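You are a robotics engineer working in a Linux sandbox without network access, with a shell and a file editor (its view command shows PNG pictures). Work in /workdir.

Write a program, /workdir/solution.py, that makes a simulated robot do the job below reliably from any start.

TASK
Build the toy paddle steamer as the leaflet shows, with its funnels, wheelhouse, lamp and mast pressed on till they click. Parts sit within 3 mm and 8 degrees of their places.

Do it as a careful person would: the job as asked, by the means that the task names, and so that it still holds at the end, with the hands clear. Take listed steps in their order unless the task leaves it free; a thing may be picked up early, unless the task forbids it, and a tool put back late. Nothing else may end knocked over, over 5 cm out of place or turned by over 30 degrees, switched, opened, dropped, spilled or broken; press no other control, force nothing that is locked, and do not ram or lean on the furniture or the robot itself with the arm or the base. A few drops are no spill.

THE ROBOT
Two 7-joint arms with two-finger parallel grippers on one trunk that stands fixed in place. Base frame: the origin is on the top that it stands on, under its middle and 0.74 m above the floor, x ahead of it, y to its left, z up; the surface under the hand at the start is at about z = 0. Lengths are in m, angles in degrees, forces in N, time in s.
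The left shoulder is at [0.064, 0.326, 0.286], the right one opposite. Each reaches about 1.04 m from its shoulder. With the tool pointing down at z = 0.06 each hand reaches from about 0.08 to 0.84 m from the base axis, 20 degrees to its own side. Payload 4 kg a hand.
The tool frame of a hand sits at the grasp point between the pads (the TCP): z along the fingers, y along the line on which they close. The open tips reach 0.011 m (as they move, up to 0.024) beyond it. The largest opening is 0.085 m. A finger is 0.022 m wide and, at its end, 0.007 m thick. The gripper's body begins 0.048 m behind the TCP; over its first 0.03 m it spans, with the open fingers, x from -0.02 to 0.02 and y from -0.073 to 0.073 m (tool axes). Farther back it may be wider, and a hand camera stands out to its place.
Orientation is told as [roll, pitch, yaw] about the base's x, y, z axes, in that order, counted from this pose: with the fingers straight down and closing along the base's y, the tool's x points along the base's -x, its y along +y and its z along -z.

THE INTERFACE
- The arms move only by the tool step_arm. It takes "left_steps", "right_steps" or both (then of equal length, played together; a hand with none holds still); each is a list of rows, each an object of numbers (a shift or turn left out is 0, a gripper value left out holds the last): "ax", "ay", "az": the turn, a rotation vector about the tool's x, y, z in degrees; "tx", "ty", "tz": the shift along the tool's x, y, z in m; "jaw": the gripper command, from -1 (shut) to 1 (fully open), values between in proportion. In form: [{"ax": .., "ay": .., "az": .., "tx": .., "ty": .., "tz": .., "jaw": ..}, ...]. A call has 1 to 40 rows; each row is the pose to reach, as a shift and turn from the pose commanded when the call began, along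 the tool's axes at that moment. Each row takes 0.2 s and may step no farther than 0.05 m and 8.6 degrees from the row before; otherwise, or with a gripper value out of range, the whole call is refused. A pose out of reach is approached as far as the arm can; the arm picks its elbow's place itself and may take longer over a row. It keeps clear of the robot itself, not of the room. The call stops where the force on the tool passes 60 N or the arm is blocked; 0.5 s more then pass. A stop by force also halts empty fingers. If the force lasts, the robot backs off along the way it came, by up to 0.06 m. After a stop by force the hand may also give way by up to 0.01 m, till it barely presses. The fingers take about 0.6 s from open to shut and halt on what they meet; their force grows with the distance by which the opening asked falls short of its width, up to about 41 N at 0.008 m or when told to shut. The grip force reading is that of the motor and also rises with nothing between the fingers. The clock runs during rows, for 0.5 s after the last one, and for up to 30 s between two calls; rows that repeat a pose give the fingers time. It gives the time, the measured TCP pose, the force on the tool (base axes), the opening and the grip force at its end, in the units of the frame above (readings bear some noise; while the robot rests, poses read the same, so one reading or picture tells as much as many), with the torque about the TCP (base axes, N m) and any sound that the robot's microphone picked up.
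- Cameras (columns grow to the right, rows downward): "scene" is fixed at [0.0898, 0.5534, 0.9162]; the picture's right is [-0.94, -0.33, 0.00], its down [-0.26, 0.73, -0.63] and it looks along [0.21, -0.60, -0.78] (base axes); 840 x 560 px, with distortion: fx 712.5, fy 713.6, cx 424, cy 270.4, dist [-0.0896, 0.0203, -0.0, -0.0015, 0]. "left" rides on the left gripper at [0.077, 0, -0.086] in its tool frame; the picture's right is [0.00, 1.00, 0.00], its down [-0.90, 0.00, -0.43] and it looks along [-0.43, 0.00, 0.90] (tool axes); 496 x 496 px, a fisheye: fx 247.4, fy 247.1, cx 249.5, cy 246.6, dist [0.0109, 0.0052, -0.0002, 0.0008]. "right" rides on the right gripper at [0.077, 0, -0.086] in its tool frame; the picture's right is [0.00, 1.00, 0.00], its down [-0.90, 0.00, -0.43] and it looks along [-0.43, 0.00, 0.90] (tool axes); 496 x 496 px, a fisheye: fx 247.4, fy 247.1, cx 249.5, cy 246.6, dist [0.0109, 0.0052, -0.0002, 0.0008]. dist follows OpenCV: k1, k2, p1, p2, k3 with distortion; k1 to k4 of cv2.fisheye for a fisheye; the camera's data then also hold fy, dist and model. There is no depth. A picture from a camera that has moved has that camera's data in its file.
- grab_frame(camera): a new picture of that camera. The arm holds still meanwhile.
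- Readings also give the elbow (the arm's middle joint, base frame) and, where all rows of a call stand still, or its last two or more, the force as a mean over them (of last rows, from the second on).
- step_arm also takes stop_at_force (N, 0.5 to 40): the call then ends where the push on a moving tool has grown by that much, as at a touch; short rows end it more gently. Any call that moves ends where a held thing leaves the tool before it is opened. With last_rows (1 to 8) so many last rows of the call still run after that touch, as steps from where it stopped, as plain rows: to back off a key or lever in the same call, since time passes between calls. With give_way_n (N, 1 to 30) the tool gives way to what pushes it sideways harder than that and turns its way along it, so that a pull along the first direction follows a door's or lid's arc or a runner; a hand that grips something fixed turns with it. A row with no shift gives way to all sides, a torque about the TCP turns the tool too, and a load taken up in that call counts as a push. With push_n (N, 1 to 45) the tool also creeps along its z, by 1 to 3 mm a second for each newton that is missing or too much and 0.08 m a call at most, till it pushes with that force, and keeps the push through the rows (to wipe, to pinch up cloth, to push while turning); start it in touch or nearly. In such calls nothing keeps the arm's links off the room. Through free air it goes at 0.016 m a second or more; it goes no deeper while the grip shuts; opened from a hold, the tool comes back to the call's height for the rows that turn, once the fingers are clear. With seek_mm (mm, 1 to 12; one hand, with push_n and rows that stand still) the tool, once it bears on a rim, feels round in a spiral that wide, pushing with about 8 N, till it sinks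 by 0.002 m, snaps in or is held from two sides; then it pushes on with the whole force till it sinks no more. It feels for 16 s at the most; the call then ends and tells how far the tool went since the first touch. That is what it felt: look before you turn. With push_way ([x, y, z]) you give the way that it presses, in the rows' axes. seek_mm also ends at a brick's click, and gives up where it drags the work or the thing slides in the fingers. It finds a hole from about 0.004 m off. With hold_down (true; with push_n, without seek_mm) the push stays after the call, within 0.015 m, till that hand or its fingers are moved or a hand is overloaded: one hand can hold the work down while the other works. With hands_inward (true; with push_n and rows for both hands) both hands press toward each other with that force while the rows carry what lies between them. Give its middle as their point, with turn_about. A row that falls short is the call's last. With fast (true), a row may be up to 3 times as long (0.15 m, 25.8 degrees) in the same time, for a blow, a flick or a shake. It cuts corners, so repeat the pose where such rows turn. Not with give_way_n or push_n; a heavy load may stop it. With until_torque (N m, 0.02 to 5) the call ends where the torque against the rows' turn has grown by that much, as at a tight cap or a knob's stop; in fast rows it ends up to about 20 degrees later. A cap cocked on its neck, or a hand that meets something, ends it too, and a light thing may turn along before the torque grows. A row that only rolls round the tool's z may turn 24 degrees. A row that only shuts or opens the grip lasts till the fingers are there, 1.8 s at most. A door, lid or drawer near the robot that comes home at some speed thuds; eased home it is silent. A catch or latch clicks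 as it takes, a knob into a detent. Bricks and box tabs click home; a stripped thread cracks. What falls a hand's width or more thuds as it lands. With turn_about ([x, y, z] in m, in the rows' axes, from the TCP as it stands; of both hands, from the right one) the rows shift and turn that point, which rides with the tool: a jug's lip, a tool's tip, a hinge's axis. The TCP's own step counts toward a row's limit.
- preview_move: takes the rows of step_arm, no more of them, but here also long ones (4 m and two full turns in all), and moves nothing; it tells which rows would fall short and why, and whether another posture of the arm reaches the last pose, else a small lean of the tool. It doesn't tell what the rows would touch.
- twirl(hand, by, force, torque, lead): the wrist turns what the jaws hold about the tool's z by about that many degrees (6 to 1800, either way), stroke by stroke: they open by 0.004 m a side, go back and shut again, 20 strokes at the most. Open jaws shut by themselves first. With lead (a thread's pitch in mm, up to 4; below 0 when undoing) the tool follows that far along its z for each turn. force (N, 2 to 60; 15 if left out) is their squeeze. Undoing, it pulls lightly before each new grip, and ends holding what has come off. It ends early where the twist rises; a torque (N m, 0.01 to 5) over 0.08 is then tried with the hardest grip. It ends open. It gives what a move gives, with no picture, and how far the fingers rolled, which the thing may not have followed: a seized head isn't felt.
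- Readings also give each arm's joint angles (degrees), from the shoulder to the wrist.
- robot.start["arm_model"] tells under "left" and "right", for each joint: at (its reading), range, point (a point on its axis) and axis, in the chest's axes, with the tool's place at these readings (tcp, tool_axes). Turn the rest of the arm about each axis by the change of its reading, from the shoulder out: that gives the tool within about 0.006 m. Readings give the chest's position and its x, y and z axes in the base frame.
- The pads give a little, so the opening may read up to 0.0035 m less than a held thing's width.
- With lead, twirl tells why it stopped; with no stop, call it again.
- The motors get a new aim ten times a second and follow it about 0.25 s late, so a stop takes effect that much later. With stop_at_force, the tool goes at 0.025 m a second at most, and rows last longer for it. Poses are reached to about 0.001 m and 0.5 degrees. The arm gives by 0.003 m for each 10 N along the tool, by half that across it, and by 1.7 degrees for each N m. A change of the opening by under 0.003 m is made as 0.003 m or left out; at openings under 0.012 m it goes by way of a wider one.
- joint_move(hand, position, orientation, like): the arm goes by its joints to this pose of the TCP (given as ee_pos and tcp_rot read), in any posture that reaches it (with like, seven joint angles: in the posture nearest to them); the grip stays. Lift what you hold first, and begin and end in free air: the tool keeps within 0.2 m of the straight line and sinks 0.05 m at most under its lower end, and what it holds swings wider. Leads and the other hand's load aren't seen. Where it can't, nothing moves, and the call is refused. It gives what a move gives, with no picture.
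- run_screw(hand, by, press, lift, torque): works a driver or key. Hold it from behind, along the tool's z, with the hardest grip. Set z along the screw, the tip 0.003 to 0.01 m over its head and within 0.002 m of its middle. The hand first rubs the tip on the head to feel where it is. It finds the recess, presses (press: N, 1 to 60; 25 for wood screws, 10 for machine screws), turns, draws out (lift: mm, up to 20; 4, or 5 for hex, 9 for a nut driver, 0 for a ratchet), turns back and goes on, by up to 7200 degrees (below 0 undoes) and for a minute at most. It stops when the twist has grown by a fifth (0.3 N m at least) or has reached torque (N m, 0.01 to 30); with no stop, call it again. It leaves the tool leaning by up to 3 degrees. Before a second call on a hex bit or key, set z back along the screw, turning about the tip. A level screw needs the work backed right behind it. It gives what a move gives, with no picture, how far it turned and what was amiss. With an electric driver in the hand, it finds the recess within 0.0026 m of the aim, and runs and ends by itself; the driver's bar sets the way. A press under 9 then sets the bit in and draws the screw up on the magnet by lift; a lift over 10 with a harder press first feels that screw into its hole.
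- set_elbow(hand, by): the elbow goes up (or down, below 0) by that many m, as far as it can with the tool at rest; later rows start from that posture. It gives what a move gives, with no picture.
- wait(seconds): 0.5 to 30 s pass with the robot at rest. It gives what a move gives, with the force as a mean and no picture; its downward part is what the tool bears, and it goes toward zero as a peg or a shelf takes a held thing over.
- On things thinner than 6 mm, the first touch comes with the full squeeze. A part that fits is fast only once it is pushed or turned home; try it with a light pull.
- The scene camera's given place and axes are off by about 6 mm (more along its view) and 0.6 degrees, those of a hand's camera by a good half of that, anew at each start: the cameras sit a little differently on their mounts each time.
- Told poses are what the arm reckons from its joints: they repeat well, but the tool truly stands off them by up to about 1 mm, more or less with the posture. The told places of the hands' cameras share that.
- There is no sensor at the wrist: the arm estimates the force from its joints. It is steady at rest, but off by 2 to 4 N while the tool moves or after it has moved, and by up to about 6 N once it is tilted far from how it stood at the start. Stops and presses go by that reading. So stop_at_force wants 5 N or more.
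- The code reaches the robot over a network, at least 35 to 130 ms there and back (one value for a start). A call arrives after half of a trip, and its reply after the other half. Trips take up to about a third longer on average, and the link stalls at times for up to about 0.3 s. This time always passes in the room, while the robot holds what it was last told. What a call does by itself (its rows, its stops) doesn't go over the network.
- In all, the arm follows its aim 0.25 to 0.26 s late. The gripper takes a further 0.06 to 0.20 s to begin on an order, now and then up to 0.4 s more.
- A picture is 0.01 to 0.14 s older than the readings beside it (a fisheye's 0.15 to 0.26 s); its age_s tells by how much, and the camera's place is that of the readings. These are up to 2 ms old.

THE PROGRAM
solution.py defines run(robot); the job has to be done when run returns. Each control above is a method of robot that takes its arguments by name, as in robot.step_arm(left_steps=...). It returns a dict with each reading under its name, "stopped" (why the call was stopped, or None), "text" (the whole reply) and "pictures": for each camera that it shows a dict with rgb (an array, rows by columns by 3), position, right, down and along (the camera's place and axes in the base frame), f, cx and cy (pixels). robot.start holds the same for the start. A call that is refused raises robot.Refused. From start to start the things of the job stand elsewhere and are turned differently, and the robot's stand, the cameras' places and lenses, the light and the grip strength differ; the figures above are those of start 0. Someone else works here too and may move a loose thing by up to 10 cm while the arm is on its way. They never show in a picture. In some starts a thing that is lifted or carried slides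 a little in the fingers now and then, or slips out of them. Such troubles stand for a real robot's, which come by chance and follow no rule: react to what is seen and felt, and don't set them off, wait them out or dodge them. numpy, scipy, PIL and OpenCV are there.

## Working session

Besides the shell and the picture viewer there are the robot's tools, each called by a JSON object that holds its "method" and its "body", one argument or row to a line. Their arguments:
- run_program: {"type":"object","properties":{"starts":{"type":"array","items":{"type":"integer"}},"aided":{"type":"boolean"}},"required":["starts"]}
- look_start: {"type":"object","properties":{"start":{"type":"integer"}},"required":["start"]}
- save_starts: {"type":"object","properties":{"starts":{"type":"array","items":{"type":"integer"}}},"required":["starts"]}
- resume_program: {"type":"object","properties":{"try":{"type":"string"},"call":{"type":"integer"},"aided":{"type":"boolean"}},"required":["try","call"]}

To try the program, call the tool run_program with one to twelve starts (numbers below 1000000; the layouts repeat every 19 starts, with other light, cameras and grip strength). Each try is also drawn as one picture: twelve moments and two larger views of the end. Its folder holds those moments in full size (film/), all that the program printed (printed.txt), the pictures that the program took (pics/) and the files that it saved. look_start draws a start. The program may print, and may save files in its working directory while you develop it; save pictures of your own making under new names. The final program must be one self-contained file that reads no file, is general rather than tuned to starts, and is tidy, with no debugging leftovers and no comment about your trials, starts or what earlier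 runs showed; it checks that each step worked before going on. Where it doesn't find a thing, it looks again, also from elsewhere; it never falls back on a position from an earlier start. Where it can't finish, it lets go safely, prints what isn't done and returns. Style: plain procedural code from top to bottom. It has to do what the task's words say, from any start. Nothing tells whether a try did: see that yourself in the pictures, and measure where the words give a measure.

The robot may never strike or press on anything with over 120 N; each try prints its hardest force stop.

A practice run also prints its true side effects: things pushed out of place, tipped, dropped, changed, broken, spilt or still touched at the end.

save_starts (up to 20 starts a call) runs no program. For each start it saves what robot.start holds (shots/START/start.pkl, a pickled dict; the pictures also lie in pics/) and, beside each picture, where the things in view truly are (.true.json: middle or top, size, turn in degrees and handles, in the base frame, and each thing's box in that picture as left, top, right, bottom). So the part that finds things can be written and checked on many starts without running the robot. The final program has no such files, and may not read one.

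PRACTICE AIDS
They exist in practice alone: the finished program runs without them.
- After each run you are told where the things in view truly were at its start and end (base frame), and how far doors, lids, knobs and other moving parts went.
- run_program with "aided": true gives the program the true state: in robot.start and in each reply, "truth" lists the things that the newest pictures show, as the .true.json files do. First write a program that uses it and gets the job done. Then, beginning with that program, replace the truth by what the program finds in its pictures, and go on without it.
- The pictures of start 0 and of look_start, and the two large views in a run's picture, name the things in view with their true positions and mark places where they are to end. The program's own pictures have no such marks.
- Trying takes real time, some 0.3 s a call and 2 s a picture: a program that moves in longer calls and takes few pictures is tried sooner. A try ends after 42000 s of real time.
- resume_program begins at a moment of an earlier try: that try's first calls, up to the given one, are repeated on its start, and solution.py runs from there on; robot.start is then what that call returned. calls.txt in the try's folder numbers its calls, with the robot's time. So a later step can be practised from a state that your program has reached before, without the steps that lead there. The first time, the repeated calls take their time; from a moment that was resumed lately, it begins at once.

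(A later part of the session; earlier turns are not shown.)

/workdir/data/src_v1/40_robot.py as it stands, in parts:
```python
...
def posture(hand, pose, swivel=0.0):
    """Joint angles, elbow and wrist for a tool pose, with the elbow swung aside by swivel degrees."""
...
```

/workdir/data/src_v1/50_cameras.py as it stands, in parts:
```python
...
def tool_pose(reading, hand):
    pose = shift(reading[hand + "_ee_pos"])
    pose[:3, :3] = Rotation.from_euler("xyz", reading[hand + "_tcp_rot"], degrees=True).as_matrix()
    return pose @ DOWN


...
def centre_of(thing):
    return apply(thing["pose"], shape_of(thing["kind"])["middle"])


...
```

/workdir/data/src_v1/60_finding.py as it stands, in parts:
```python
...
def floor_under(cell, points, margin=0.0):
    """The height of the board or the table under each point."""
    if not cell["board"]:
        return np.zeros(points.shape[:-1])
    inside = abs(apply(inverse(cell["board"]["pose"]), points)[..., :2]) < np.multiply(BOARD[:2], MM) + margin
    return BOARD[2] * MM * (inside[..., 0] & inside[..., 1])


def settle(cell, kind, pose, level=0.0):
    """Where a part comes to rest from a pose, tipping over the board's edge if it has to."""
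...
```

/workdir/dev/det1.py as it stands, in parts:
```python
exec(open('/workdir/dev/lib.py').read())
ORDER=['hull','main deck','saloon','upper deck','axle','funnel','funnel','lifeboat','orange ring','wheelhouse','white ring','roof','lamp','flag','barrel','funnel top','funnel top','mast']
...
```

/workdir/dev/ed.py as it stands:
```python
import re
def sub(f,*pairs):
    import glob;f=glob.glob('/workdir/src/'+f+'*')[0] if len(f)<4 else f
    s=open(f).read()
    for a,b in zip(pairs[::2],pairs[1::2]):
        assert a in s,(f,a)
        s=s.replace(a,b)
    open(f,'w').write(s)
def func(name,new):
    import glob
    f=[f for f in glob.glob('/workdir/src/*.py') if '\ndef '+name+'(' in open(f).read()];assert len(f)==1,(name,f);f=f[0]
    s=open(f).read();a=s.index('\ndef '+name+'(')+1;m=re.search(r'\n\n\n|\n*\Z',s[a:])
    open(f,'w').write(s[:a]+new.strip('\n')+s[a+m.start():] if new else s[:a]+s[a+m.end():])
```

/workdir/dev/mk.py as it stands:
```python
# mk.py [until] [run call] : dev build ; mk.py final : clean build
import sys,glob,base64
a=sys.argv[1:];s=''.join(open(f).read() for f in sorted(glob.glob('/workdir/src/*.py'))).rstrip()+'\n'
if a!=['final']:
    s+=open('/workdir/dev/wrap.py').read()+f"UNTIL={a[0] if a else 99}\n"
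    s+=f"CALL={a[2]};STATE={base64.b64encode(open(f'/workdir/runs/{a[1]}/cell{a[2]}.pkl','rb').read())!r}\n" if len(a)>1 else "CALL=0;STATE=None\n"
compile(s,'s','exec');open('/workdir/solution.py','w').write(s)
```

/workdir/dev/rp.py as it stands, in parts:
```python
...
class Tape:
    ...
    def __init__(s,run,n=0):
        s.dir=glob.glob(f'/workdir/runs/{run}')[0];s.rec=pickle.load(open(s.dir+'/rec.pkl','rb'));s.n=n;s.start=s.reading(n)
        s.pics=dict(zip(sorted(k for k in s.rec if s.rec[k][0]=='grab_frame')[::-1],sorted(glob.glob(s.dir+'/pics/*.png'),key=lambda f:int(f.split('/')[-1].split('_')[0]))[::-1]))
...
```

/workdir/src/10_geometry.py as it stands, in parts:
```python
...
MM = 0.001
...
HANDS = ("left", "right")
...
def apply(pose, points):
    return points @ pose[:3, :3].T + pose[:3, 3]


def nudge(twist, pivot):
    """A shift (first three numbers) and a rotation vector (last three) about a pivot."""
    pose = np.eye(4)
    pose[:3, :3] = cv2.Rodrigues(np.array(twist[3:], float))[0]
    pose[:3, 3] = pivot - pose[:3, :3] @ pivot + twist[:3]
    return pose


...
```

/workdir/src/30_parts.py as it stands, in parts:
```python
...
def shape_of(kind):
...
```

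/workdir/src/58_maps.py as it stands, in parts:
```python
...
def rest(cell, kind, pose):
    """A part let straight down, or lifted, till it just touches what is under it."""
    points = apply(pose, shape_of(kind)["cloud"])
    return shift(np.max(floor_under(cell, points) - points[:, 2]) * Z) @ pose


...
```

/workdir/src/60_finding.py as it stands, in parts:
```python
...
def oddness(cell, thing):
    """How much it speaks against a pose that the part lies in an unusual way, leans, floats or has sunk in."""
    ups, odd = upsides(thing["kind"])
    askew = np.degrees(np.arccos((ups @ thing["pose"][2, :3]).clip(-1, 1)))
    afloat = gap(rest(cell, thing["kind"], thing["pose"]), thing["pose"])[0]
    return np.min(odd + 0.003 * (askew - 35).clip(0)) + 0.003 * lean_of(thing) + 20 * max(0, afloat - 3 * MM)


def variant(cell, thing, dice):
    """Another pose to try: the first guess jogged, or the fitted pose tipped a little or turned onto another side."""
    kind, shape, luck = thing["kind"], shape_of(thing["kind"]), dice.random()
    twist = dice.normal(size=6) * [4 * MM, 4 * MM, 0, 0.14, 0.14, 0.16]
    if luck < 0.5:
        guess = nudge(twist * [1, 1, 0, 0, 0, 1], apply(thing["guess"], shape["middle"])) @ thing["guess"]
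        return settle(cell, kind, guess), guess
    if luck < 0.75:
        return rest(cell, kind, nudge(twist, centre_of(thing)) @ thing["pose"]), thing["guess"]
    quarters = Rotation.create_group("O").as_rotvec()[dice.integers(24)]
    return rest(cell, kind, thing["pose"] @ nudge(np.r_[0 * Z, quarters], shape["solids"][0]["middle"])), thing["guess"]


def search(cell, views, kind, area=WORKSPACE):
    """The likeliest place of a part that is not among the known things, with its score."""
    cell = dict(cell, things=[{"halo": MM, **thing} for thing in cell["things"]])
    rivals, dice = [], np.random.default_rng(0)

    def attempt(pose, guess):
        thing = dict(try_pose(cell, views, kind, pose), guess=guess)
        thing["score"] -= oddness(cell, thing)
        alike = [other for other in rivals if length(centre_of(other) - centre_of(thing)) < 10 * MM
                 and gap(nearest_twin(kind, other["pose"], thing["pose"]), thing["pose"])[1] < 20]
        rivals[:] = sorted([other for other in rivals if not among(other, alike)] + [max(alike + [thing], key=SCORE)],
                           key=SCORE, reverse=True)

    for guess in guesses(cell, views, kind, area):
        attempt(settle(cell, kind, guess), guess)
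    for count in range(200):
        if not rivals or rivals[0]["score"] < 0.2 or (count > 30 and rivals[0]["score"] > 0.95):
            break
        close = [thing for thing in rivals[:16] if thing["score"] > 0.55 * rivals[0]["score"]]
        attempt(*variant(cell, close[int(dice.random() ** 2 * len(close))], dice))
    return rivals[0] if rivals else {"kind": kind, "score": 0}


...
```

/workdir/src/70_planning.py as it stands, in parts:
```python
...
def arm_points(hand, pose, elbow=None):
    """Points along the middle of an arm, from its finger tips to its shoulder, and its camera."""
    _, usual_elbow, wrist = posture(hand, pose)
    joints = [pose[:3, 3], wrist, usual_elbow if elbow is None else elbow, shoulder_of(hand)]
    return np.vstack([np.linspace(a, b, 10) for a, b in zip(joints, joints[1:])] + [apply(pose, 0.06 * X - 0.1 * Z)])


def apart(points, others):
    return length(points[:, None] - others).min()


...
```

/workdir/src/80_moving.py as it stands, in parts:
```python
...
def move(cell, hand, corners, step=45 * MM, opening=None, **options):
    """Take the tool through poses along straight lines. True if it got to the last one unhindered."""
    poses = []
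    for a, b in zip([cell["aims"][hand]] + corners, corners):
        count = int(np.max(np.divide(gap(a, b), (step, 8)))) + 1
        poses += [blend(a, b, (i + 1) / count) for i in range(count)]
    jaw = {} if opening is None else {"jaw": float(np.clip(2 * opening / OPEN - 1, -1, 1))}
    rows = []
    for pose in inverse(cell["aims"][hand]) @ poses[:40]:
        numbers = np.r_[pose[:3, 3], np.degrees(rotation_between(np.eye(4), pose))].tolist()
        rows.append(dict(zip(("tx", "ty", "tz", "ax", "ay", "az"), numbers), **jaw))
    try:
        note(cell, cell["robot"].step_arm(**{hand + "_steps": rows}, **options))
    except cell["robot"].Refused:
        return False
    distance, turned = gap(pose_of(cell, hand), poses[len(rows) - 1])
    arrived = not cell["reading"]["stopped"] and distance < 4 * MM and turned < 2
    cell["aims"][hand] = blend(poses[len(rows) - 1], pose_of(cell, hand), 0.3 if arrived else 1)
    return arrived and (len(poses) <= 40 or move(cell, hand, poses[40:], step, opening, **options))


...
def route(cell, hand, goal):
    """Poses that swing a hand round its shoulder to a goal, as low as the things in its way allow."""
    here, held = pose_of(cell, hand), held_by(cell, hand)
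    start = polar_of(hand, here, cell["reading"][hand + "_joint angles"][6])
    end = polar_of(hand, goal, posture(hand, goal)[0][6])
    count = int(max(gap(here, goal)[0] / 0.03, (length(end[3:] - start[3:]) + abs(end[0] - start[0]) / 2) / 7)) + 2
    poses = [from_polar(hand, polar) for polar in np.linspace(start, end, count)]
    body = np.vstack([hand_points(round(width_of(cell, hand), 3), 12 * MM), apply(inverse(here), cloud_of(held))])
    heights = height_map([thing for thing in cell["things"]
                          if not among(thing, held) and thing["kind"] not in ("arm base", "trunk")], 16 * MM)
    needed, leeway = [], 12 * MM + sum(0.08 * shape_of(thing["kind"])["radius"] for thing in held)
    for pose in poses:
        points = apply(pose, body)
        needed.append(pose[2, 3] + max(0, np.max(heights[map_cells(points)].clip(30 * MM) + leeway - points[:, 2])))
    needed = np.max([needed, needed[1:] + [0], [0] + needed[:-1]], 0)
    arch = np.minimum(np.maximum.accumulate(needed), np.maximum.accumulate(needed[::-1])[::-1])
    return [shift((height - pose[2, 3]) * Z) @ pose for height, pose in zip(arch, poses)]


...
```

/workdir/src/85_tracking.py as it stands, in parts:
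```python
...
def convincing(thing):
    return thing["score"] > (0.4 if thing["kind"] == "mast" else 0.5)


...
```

```bash
cat /tmp/bash_jobs.1000/d7e8822c2c0c/stdout | cut -c1-230 | sed -e 's/\[150. 360.\].*//'
```

```text
START 5 [305.41 -20.26] 
  BAD orange ring [2.8 1.4 0. ] 1.0
  BAD funnel top [ 1.9 -9.4  0. ] 0.64
  hull 113/24 main 112/66 salo 103/53 uppe 110/55 axle 93/40 funn 98/24 funn 97/30 life 133/43 oran 100/0 whee 85/23 whit 98/12 roof 100/0 lamp 87/68 flag 92/62 barr 117/12 funn 89/6 funn 64/14 mast 73/24  114
START 2 [304.56 -19.77] 
  BAD funnel top [1.4 5.4 0. ] 0.68
  hull 92/30 main 110/67 salo 102/45 uppe 111/42 axle 93/44 funn 97/23 funn 93/23 life 127/44 oran 98/0 whee 110/54 whit 99/10 roof 99/0 lamp 79/66 flag 96/74 barr 103/20 funn 84/4 funn 68/18 mast 81/22  115
START 0 [355.38 -20.45] 
  BAD orange ring [2.7 2.6 0. ] 1.03
  BAD funnel top [1.  6.3 0. ] 0.84
  hull 96/27 main 111/68 salo 107/55 uppe 109/53 axle 98/38 funn 110/29 funn 92/29 life 129/43 oran 103/0 whee 113/47 whit 96/0 roof 103/0 lamp 93/57 flag 80/60 barr 98/26 funn 92/16 funn 84/31 mast 64/13  112
START 9 [304.62 -20.19] 
  hull 114/47 main 112/66 salo 109/55 uppe 111/56 axle 97/42 funn 98/29 funn 96/22 life 123/40 oran 100/0 whee 123/52 whit 94/0 roof 107/17 lamp 94/66 flag 94/67 barr 113/23 funn 97/4 funn 69/13 mast 68/15  90
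START 18 [304.55 -20.02] 
  hull 107/43 main 112/66 salo 115/53 uppe 109/44 axle 87/32 funn 114/28 funn 101/36 life 134/41 oran 103/43 whee 114/25 whit 94/28 roof 106/0 lamp 98/75 flag 94/76 barr 77/16 funn 87/5 funn 80/18 mast 79/20  107
START 11 [304.71 -19.93] 
  BAD axle [ 3.   0.3 -0.3] 0.92
  BAD funnel top [ 2.6 27.3  0. ] 0.63
  hull 105/30 main 109/67 salo 99/42 uppe 118/68 axle 92/44 funn 96/22 funn 99/22 life 122/42 oran 104/0 whee 118/27 whit 94/15 roof 99/0 lamp 88/74 flag 98/69 barr 123/15 funn 80/0 funn 63/21 mast 78/14  98
START 6 [305.11 -19.27] 
  hull 104/24 main 107/69 salo 98/52 uppe 112/69 axle 96/53 funn 112/25 funn 89/25 life 113/47 oran 100/0 whee 124/42 whit 95/12 roof 108/0 lamp 94/64 flag 77/57 barr 92/22 funn 99/7 funn 67/19 mast 64/11  110
START 16 [304.91 -19.34] 
  BAD orange ring [2.5 0.3 0. ] 1.0
  BAD funnel top [ 1.2 13.8  0. ] 0.77
  hull 107/35 main 112/69 salo 114/53 uppe 117/59 axle 98/38 funn 103/40 funn 103/40 life 122/41 oran 100/0 whee 104/51 whit 97/15 roof 106/0 lamp 97/68 flag 97/66 barr 109/18 funn 86/5 funn 77/36 mast 78/23  80
START 7 [354.9  -19.52] 
  BAD wheelhouse [ 0.6  0.  12.7] 1.12
  hull 116/33 main 108/65 salo 111/56 uppe 119/61 axle 98/35 funn 102/25 funn 96/18 life 129/40 oran 103/0 whee 112/44 whit 95/28 roof 97/0 lamp 94/66 flag 98/69 barr 121/31 funn 89/30 funn 88/30 mast 87/17  104
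START 8 [305.21 -20.21] 
  BAD orange ring [3.9 1.2 0. ] 0.96
  hull 103/34 main 111/66 salo 102/51 uppe 110/60 axle 98/33 funn 101/9 funn 99/24 life 121/43 oran 96/0 whee 104/47 whit 97/19 roof 104/0 lamp 90/75 flag 90/74 barr 109/36 funn 82/23 funn 75/23 mast 79/15  100
START 4 [354.74 -20.67] 
  BAD funnel top [1.2 6.4 0. ] 0.84
  hull 112/36 main 111/66 salo 107/55 uppe 116/68 axle 87/34 funn 108/30 funn 97/32 life 132/43 oran 99/46 whee 121/48 whit 96/6 roof 104/0 lamp 101/70 flag 106/68 barr 107/10 funn 96/28 funn 84/28 mast 83/21  81
START 12 [304.93 -19.85] 
  hull 62/36 main 112/66 salo 113/52 uppe 118/64 axle 82/35 funn 103/25 funn 102/25 life 133/43 oran 101/0 whee 106/61 whit 95/18 roof 110/0 lamp 102/71 flag 103/71 barr 120/29 funn 86/5 funn 79/5 mast 83/16  100
```

```bash
cd /workdir && python - <<'E'
exec(open('dev/ed.py').read())
func('variant','''
def variant(cell, thing, dice):
    """Another pose to try: the first guess jogged, or on uneven ground the fitted pose tipped or on another side."""
    kind, shape, luck = thing["kind"], shape_of(thing["kind"]), dice.random()
    twist = dice.normal(size=6) * [4 * MM, 4 * MM, 0, 0.14, 0.14, 0.16]
    outline = 1.25 * apply(thing["pose"], shape["cloud"]) - 0.25 * centre_of(thing)
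    if luck < 0.5 or np.ptp(floor_under(cell, outline)) < MM:
        guess = nudge(twist * [1, 1, 0, 0, 0, 1], apply(thing["guess"], shape["middle"])) @ thing["guess"]
        return settle(cell, kind, guess), guess
    if luck < 0.75:
        return rest(cell, kind, nudge(twist, centre_of(thing)) @ thing["pose"]), thing["guess"]
    quarters = Rotation.create_group("O").as_rotvec()[dice.integers(24)]
    return rest(cell, kind, thing["pose"] @ nudge(np.r_[0 * Z, quarters], shape["solids"][0]["middle"])), thing["guess"]
''')
sub('60','20 * max(0, afloat - 3 * MM)','25 * max(0, afloat - 1.5 * MM)','(count > 30 and rivals[0]["score"] > 0.95)','count > max(30, 700 * (1.02 - rivals[0]["score"]))')
sub('85','(0.4 if thing["kind"] == "mast" else 0.5)','(0.4 if thing["kind"] in ("hull", "mast") else 0.5)')
E
python dev/mk.py
```

```text
(no output)
```

{"method": "run_program", "body": {
  "starts": [96,97,98,99,100,101,102,103,104,105,106,107]
}}

```text
start 96: the simulator could not run this start; take another

start 97: the simulator could not run this start; take another

start 98: the simulator could not run this start; take another

start 99: the simulator could not run this start; take another

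start 100: the simulator could not run this start; take another

start 101: the simulator could not run this start; take another

start 102: the simulator could not run this start; take another

start 103: the simulator could not run this start; take another

start 104: the simulator could not run this start; take another

start 105: the simulator could not run this start; take another

start 106: the simulator could not run this start; take another

start 107: the simulator could not run this start; take another
```

```bash
cd /workdir; ls -la runs | tail -15; ls runs/016* 2>/dev/null | head -30; free -m; df -h /workdir /tmp | cat; du -sh runs; ps aux --sort=-%mem | head -5
```

```text
drwxr-xr-x  4 agent agent 4096 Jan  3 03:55 013_start0
drwxr-xr-x  4 agent agent 4096 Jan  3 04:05 014_start0
drwxr-xr-x  4 agent agent 4096 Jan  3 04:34 015_start0
drwxr-xr-x  4 agent agent 4096 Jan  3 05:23 016_start100
drwxr-xr-x  4 agent agent 4096 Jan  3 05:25 016_start101
drwxr-xr-x  4 agent agent 4096 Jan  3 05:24 016_start102
drwxr-xr-x  4 agent agent 4096 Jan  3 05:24 016_start103
drwxr-xr-x  4 agent agent 4096 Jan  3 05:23 016_start104
drwxr-xr-x  4 agent agent 4096 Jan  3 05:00 016_start105
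drwxr-xr-x  4 agent agent 4096 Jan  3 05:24 016_start106
drwxr-xr-x  4 agent agent 4096 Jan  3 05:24 016_start107
drwxr-xr-x  4 agent agent 4096 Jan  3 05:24 016_start96
drwxr-xr-x  4 agent agent 4096 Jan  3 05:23 016_start97
drwxr-xr-x  4 agent agent 4096 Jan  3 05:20 016_start98
drwxr-xr-x  4 agent agent 4096 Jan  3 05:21 016_start99
runs/016_start100:
cell105.pkl
cell128.pkl
cell149.pkl
cell172.pkl
cell199.pkl
cell221.pkl
cell267.pkl
cell290.pkl
cell313.pkl
cell39.pkl
cell61.pkl
cell83.pkl
pics
printed.txt
rec.pkl
solution.py
start.pkl

runs/016_start101:
cell161.pkl
cell183.pkl
cell208.pkl
cell231.pkl
cell254.pkl
cell277.pkl
cell305.pkl
cell38.pkl
pics
printed.txt
               total        used        free      shared  buff/cache   available
Mem:            3984         325        3713          13         140        3659
Swap:              0           0           0
Filesystem      Size  Used Avail Use% Mounted on
/dev/vda        252G  2.7G   79G   4% /
/dev/vda        252G  2.7G   79G   4% /
907M	runs
USER       PID %CPU %MEM    VSZ   RSS TTY      STAT START   TIME COMMAND
root         1  0.3  0.3  65744 13408 ?        S<Ll Jan02   1:36 /process_api --firecracker-init --addr 0.0.0.0:2024 --max-ws-buffer-size 32768 --block-local-connections --log-vsock-port 5002 --control-vsock-port 5001 --listen-vsock-port 2024 --tcp-readiness-only --auth-required
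agent     4756  0.0  0.1   7112  4240 ?        R    06:45   0:00 ps aux --sort=-%mem
agent      450  0.0  0.0   6256  3500 ?        Ss   Jan02   0:00 bash /dev/fd/3
```

```bash
cd /workdir; for d in runs/016_*; do echo "== $d $(stat -c %y $d/printed.txt | cut -c12-19) $(stat -c %y $d/start.pkl | cut -c12-19) $(ls $d | tr '\n' ' ' | sed 's/cell//g;s/.pkl//g') pics $(ls $d/pics | wc -l)"; grep STEP $d/printed.txt | tail -1; tail -2 $d/printed.txt | cut -c1-200; done
```

```text
== runs/016_start100 06:43:00 04:51:08 105 128 149 172 199 221 267 290 313 39 61 83 pics printed.txt rec solution.py start  pics 156
STEP 12 lamp call 313
    326 738s/2115 l look_across 18 [293.1  67.  250.8] F [-1.  1. -0.] w84.8 el57
  held True 0.83 hull [ 1.1 -0.5 -0. ] [-0.  -0.  -0.4] slid [ 1.1 -0.7 -0.9] [-0.  -1.9  2.1] off [ 0.4  0.8 15.8] [-2.1  2.1 -0. ]
== runs/016_start101 05:38:06 04:50:42 161 183 208 231 254 277 305 38 pics printed.txt rec solution.py start  pics 148
STEP 8 funnel top call 305
STEP 8 funnel top call 305
  plan funnel top (1.86, 'right', 0.006, 15, 15) 69.6s
== runs/016_start102 06:14:49 04:51:08 105 128 152 178 200 224 247 269 291 323 39 61 83 pics printed.txt rec solution.py start  pics 154
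STEP 13 orange ring call 323
STEP 13 orange ring call 323
  plan orange ring (2.39, 'left', 0.006, 7, 8) 296.0s
== runs/016_start103 05:55:18 04:50:42 106 129 151 175 213 275 307 329 351 39 62 84 pics printed.txt rec solution.py start  pics 174
STEP 12 lamp call 351
  plan lamp None 5.3s
  plan lamp (2.33, 'left', 0.006, 17, 8) 180.0s
== runs/016_start104 06:43:01 04:51:34 105 132 156 178 201 225 249 271 294 322 39 61 83 pics printed.txt rec solution.py start  pics 162
STEP 13 orange ring call 322
    333 708s/2095 r look_across 8 [ 350.4 -138.6  166.7] F [1. 3. 2.] w85.3 el46
  held True 0.82 hull [ 1.  -0.2 -0. ] [0.  0.  0.3] slid [ 0.9 -0.2 -0.3] [ 0.2 -2.3 -0.5] off [ 2.3 -0.1 29. ] [ 2.2  0.4 -0. ]
== runs/016_start105 06:43:00 04:51:08 37 pics printed.txt rec solution.py start  pics 132
STEP 1 axle call 37
    296 565s/2130 r look_across 17 [418.4 -71.4  80.8] F [0. 3. 0.] w85.3 el136
  held True 0.8 hull [ 0.1 -0.1 -0. ] [-0.  0. -0.] slid [ 0.9 -0.4 -1.1] [-0.6  0.   0. ] off [-13.7  -0.8  19.7] [ 0.4  0.  -0.3]
== runs/016_start106 06:43:13 04:51:30 108 131 154 176 199 222 246 294 317 38 60 83 pics printed.txt rec solution.py start  pics 154
STEP 12 lamp call 317
  close 323 True 0.76 [400.8 195.6  17. ] moved [ 0.  -2.1  0.1] [-1.4  0.   0. ]
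  plan lamp (4.91, 'left', 0.006, 22, 68) 6.9s
== runs/016_start107 06:43:11 04:51:05 105 128 150 175 199 226 250 284 306 329 39 61 83 pics printed.txt rec solution.py start  pics 160
STEP 13 orange ring call 329
  close 333 True 1.05 [205.2 108.8  13.5] moved [ 0.1 -0.3 -0. ] [ 0. -0.  0.]
  plan orange ring (2.03, 'left', 0.006, 8, 8) 473.1s
== runs/016_start96 06:43:27 04:50:42 106 134 157 180 209 232 290 313 335 39 62 84 pics printed.txt rec solution.py start  pics 158
STEP 12 lamp call 335
  plan lamp None 4.3s
  plan lamp (1.07, 'left', 0.006, 7, 8) 1.0s
== runs/016_start97 05:38:41 04:50:39 105 128 149 173 201 223 248 296 319 39 61 83 pics printed.txt rec solution.py start  pics 162
STEP 12 lamp call 319
    326 720s/2601 r set_fingers 1 [256.4 311.3  36.8] F [0. 1. 0.] w15.8 el45
    327 738s/2802 r rise 3 [257.  311.   62.2] F [0. 2. 1.] w15.8 el46
== runs/016_start98 06:44:22 04:51:34 158 181 204 227 249 39 61 83 pics printed.txt rec solution.py start  pics 178
STEP 8 funnel top call 249
  found 690s wheelhouse 0.78 [590 245  15] 90; mast 0.75 [ 455 -280   50] 0
  !survey_again
== runs/016_start99 05:26:23 04:51:34 105 133 155 179 201 223 275 297 320 39 61 83 pics printed.txt rec solution.py start  pics 166
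STEP 12 lamp call 320
    344 733s/2081 r park 2 [ 380.  -472.5  240.5] F [-1. -0.  0.] w55.6 el1
    345 736s/2089 l travel 10 [336.7 -65.9 166.3] F [ 4.  1. -2.] w15.6 el57
```

```bash
cd /workdir; sed -i "s/e=None;l=re.sub(r' +',' ',l)/e=None;l=re.sub(r' +',' ',l);l=re.sub(r\"'stops so far': '[^']*',? ?\",'',l).replace(' {}','').replace('out of reach, approached as far as the arm can','SHORT')/" dev/ev.py
python dev/ev.py 016_start101 016_start103 016_start104 016_start105 016_start106 016_start107 | cut -c1-150
cat > /tmp/t.py <<'E'
exec(open('/workdir/dev/lib.py').read())
import re
np.set_printoptions(precision=0)
for d in sorted(glob.glob('runs/016*')):
    rec=pickle.load(open(d+'/rec.pkl','rb'));last=-99
    for n,(name,o) in rec.items():
        if isinstance(o,str): print(d,n,o);continue
        for k,v in o.items():
            if 'out of reach' in k and name=='step_arm':
                h=k.split()[0];P=tool_pose(o,h);A=[arm_points(x,tool_pose(o,x),np.array(o[x+'_elbow'])) for x in HANDS]
                if n-last>12 or h!=lh: print(d[-3:],n,h[0],re.sub(r'row \d+:? ?','',v)[:75],'J',np.round(o[h+'_joint angles']).astype(int),'plain',posture(h,P)[0].round().astype(int),f'apart {apart(*A)*1e3:.0f}')
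                last=n;lh=h
E
OMP_NUM_THREADS=1 python /tmp/t.py | sed 's/  */ /g'
```

```text
== 016_start101 layout 6 652s/2089
  [1 axle] 40 close 42 True 1.06 [365.3 271.4 36.8] moved [37.1 45. 0.1] [-0.2 -0. -0.1]
  [1 axle] 57 short 21.9
  [1 axle] 66 short 21.2
  [1 axle] 75 short 20.8
  [1 axle] 84 short 20.4
  [1 axle] 93 short 20.5
  [1 axle] 94 !set_down axle
  [1 axle] 100 close 102 True 0.78 [351.2 260.3 36.8] moved [-6.1 0.7 -1.6] [0.1 0. 0.5]
  [1 axle] 116 short 20.7
  [1 axle] 125 short 20.8
  [1 axle] 134 short 20.4
  [1 axle] 137 !start_afresh
  [1 axle] 145 short 12.2
  [1 axle] 151 held True 0.79 h[-0.3, -0.2] slid [-3.3 0.2 0.5] [ 0.1 0.6 -0.3]
  [3 saloon] 184 close 186 True 1.07 [189.9 -57.8 22. ] moved [ 9. -8.2 -0. ] [ -0.3 0.2 -12. ]
  [7 funnel top] 289 held True 0.82 h[-0.7, -0.5] slid [ 1.2 0.7 -3.1] [ 0.1 -4.9 0.1]
== 016_start103 layout 8 751s/2022
  [] 1 straighten head pan, tilt: [-11.1, 68.2]
  [] 2 travel head pan, tilt: [-11.1, 68.2]
  [] 5 travel head pan, tilt: [-11.1, 68.2]
  [] 8 travel head pan, tilt: [-11.1, 68.2]
  [] 11 park head pan, tilt: [-11.1, 68.2]
  [] 12 travel head pan, tilt: [-11.1, 68.2]
  [] 15 travel head pan, tilt: [-11.1, 68.2]
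  [] 18 travel head pan, tilt: [-11.1, 68.2]
  [] 21 travel head pan, tilt: [-11.1, 68.2]
  [] 24 travel head pan, tilt: [-11.1, 68.2]
  [] 27 travel head pan, tilt: [-11.1, 68.2]
  [] 30 park head pan, tilt: [-11.1, 68.2]
  [] 31 travel head pan, tilt: [-11.1, 68.2]
  [] 34 travel head pan, tilt: [-11.1, 68.2]
  [] 37 travel head pan, tilt: [-11.1, 68.2]
  [1 axle] 40 travel head pan, tilt: [-11.1, 68.2]
  [1 axle] 41 travel head pan, tilt: [-11.1, 68.2]
  [1 axle] 44 take head pan, tilt: [-11.1, 68.2]
  [1 axle] 45 take head pan, tilt: [-11.1, 68.2]
  [1 axle] 46 set_fingers head pan, tilt: [-11.1, 68.2]
  [1 axle] 47 rise head pan, tilt: [-11.1, 68.2]
  [1 axle] 48 park head pan, tilt: [-11.1, 68.2]
  [1 axle] 49 travel head pan, tilt: [-11.1, 68.2]
  [1 axle] 52 look_across right hand SHORT: row 12 (row 12: the arm would meet the other arm; short b
  [1 axle] 52 held True 0.94 h[-0.1, -0.2] slid [3.3 0.2 1.5] [ 0. -2. 0.4]
  [1 axle] 55 lower_onto_peg head pan, tilt: [-11.1, 68.2]
  ...
  [11 lifeboat] 346 set_fingers head pan, tilt: [-11.1, 68.2]
  [11 lifeboat] 347 rise head pan, tilt: [-11.1, 68.2]
== 016_start104 layout 9 708s/2095
  [1 axle] 51 look_across right hand SHORT: row 12 (row 12: the arm would meet the other arm; short b
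  [1 axle] 57 rise left hand SHORT: row 3 (row 3: the arm would meet the other arm; short by 0
  [7 funnel top] 191 held True 0.68 h[0.3, 0.3] slid [-1. 0.2 3.3] [ 0.1 -2. -0.5]
  [9 wheelhouse] 242 press silent F [-1. -1. 30.] w34.1 el364
== 016_start105 layout 10 565s/2130
  [1 axle] 53 short 23.4
  [1 axle] 62 short 23.7
  [1 axle] 71 short 23.8
  [1 axle] 80 short 23.8
  [1 axle] 89 short 23.8
  [1 axle] 90 !set_down axle
  [1 axle] 110 short 23.5
  [1 axle] 119 short 23.9
  [1 axle] 128 short 23.5
  [1 axle] 137 short 23.8
  [1 axle] 146 short 23.9
  [1 axle] 147 !set_down axle
  [1 axle] 167 short 23.4
  [1 axle] 176 short 23.6
  [1 axle] 185 short 23.7
  [1 axle] 194 short 23.7
  [1 axle] 203 short 23.6
  [1 axle] 204 !set_down axle
  [1 axle] 224 short 23.5
  [1 axle] 233 short 23.5
  [1 axle] 242 short 23.7
  [1 axle] 251 short 23.4
  [1 axle] 260 short 23.6
  [1 axle] 261 !set_down axle
  [1 axle] 281 short 23.8
  [1 axle] 290 short 23.8
== 016_start106 layout 11 707s/2012
  [3 saloon] 84 close 86 True 1.03 [184.7 37.1 22. ] moved [57. 15.1 -0. ] [-0. 0. -1.]
  [9 wheelhouse] 239 press silent F [-1. -5. 29.] w33.9 el103
  [10 roof] 259 look_across stopped: (right hand): the force on the tool passed its limit at 71 N (the 
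  [10 roof] 259 held False 0.0 h[-1.2, -0.6] slid [-69.1 13.2 -14.2] [ 3.9 -2.4 7.3]
  [10 roof] 259 !set_down roof
  [10 roof] 263 travel heard: pop, 
  [10 roof] 278 held True 1.16 h[1.3, -1.0] slid [ 1.8 -0.2 -3.5] [0.1 3.7 0.1]
== 016_start107 layout 12 716s/2067
  [8 funnel top] 211 held True 1.11 h[-0.1, 0.6] slid [ 0.5 0.5 -0.8] [-0.2 8.5 -0.3]
  [9 wheelhouse] 239 look_across right hand SHORT: row 17 (row 17: the arm would meet the other arm; short b
  [10 roof] 264 look_across right hand SHORT: row 18 (row 18: the arm would meet the other arm; short b
  [10 roof] 268 lower_onto_peg left hand SHORT: row 4 (row 4: the arm would meet the other arm; short by 0
  [10 roof] 268 short 4.1
  [10 roof] 274 look_across right hand SHORT: row 18 (row 18: the arm would meet the other arm; short b
100 245 r (the arm would meet the other arm; short by 0.01 m and 5.0 degrees) J [ 35 5 31 118 4 55 57] plain [ 6 5 0 117 7 55 52] apart 82
100 248 l (the arm would meet the other arm; short by 0.003 m and 0.0 degrees) J [ 92 73 72 57 -35 108 -124] plain [ 68 59 0 56 14 101 -159] apart 82
102 300 l (the arm would meet the other arm; short by 0.012 m and 2.0 degrees) J [ 100 65 42 70 20 88 -119] plain [ 81 59 0 69 47 101 -139] apart 109
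103 52 r (the arm would meet the other arm; short by 0.018 m and 1.0 degrees) J [ 62 26 34 108 1 54 -78] plain [ 38 24 0 107 18 56 -95] apart 92
103 58 l (the arm would meet the other arm; short by 0.008 m and 0.0 degrees) J [ 47 32 -2 103 1 44 41] plain [ 48 32 0 104 0 44 42] apart 94
103 287 r (the arm would meet the other arm; short by 0.011 m and 5.0 degrees) J [ 32 6 33 117 2 55 62] plain [ 2 6 0 116 6 56 57] apart 97
104 51 r (the arm would meet the other arm; short by 0.018 m and 1.0 degrees) J [ 61 26 33 108 2 54 -78] plain [ 38 24 0 107 18 56 -94] apart 92
104 57 l (the arm would meet the other arm; short by 0.011 m and 0.0 degrees) J [ 48 33 -1 103 1 44 41] plain [ 49 33 0 103 0 44 41] apart 93
107 239 r (the arm would meet the other arm; short by 0.01 m and 5.0 degrees) J [ 14 5 11 116 6 56 58] plain [ 4 6 0 116 7 56 56] apart 94
107 264 r (the arm would meet the other arm; short by 0.009 m and 4.0 degrees) J [ 13 4 3 118 8 55 89] plain [ 11 4 0 118 8 55 89] apart 86
107 268 l (the arm would meet the other arm; short by 0.003 m and 0.0 degrees) J [ 58 51 -16 67 21 93 15] plain [66 49 0 67 12 91 22] apart 79
107 274 r (the arm would meet the other arm; short by 0.012 m and 5.0 degrees) J [ 10 4 -1 120 9 51 117] plain [ 12 4 0 120 9 51 117] apart 81
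t96 108 l (the arm would meet the other arm; short by 0.006 m and 1.0 degrees) J [ 81 71 6 27 -5 82 -94] plain [ 80 71 0 26 0 82 -96] apart 101
t96 169 l (the arm would meet the other arm; short by 0.016 m and 5.0 degrees) J [ -6 32 -72 97 41 88 -96] plain [ 41 15 0 99 16 73 -68] apart 87
t96 244 r (the arm would meet the other arm; short by 0.016 m and 5.0 degrees) J [ 7 6 9 116 5 57 -53] plain [ -1 6 0 116 7 57 -54] apart 84
t96 247 l (the arm would meet the other arm; short by 0.004 m and 0.0 degrees) J [ 59 64 -16 47 28 107 -161] plain [ 64 63 0 48 17 104 -155] apart 84
t96 253 r (the arm would meet the other arm; short by 0.011 m and 4.0 degrees) J [ 7 6 7 116 7 57 -46] plain [ 1 6 0 115 8 57 -48] apart 78
t96 256 l (the arm would meet the other arm; short by 0.004 m and 0.0 degrees) J [ 51 68 -41 46 46 114 -170] plain [ 64 63 0 47 17 105 -155] apart 76
t96 263 r (the arm would meet the other arm; short by 0.009 m and 3.0 degrees) J [ 6 5 7 116 6 57 -40] plain [ 0 6 0 116 7 57 -42] apart 78
t96 266 l (the arm would meet the other arm; short by 0.004 m and 0.0 degrees) J [ 51 68 -39 47 44 113 -170] plain [ 64 62 0 48 16 105 -155] apart 79
t96 273 r (the arm would meet the other arm; short by 0.019 m and 5.0 degrees) J [ 6 6 6 115 6 58 -36] plain [ 0 6 0 115 7 58 -37] apart 79
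t96 278 l (the arm would meet the robot's body; short by 0.001 m and 0.0 degrees) J [ 48 72 -54 46 56 117 -175] plain [ 64 63 0 48 17 104 -156] apart 80
t96 303 r (the arm would meet the other arm; short by 0.03 m and 6.0 degrees) J [ -2 4 -11 120 12 53 19] plain [ 9 4 0 120 11 53 20] apart 78
t97 237 r (the arm would meet the other arm; short by 0.003 m and 1.0 degrees) J [ -7 6 -6 115 6 57 74] plain [ -2 6 0 115 5 57 75] apart 109
```

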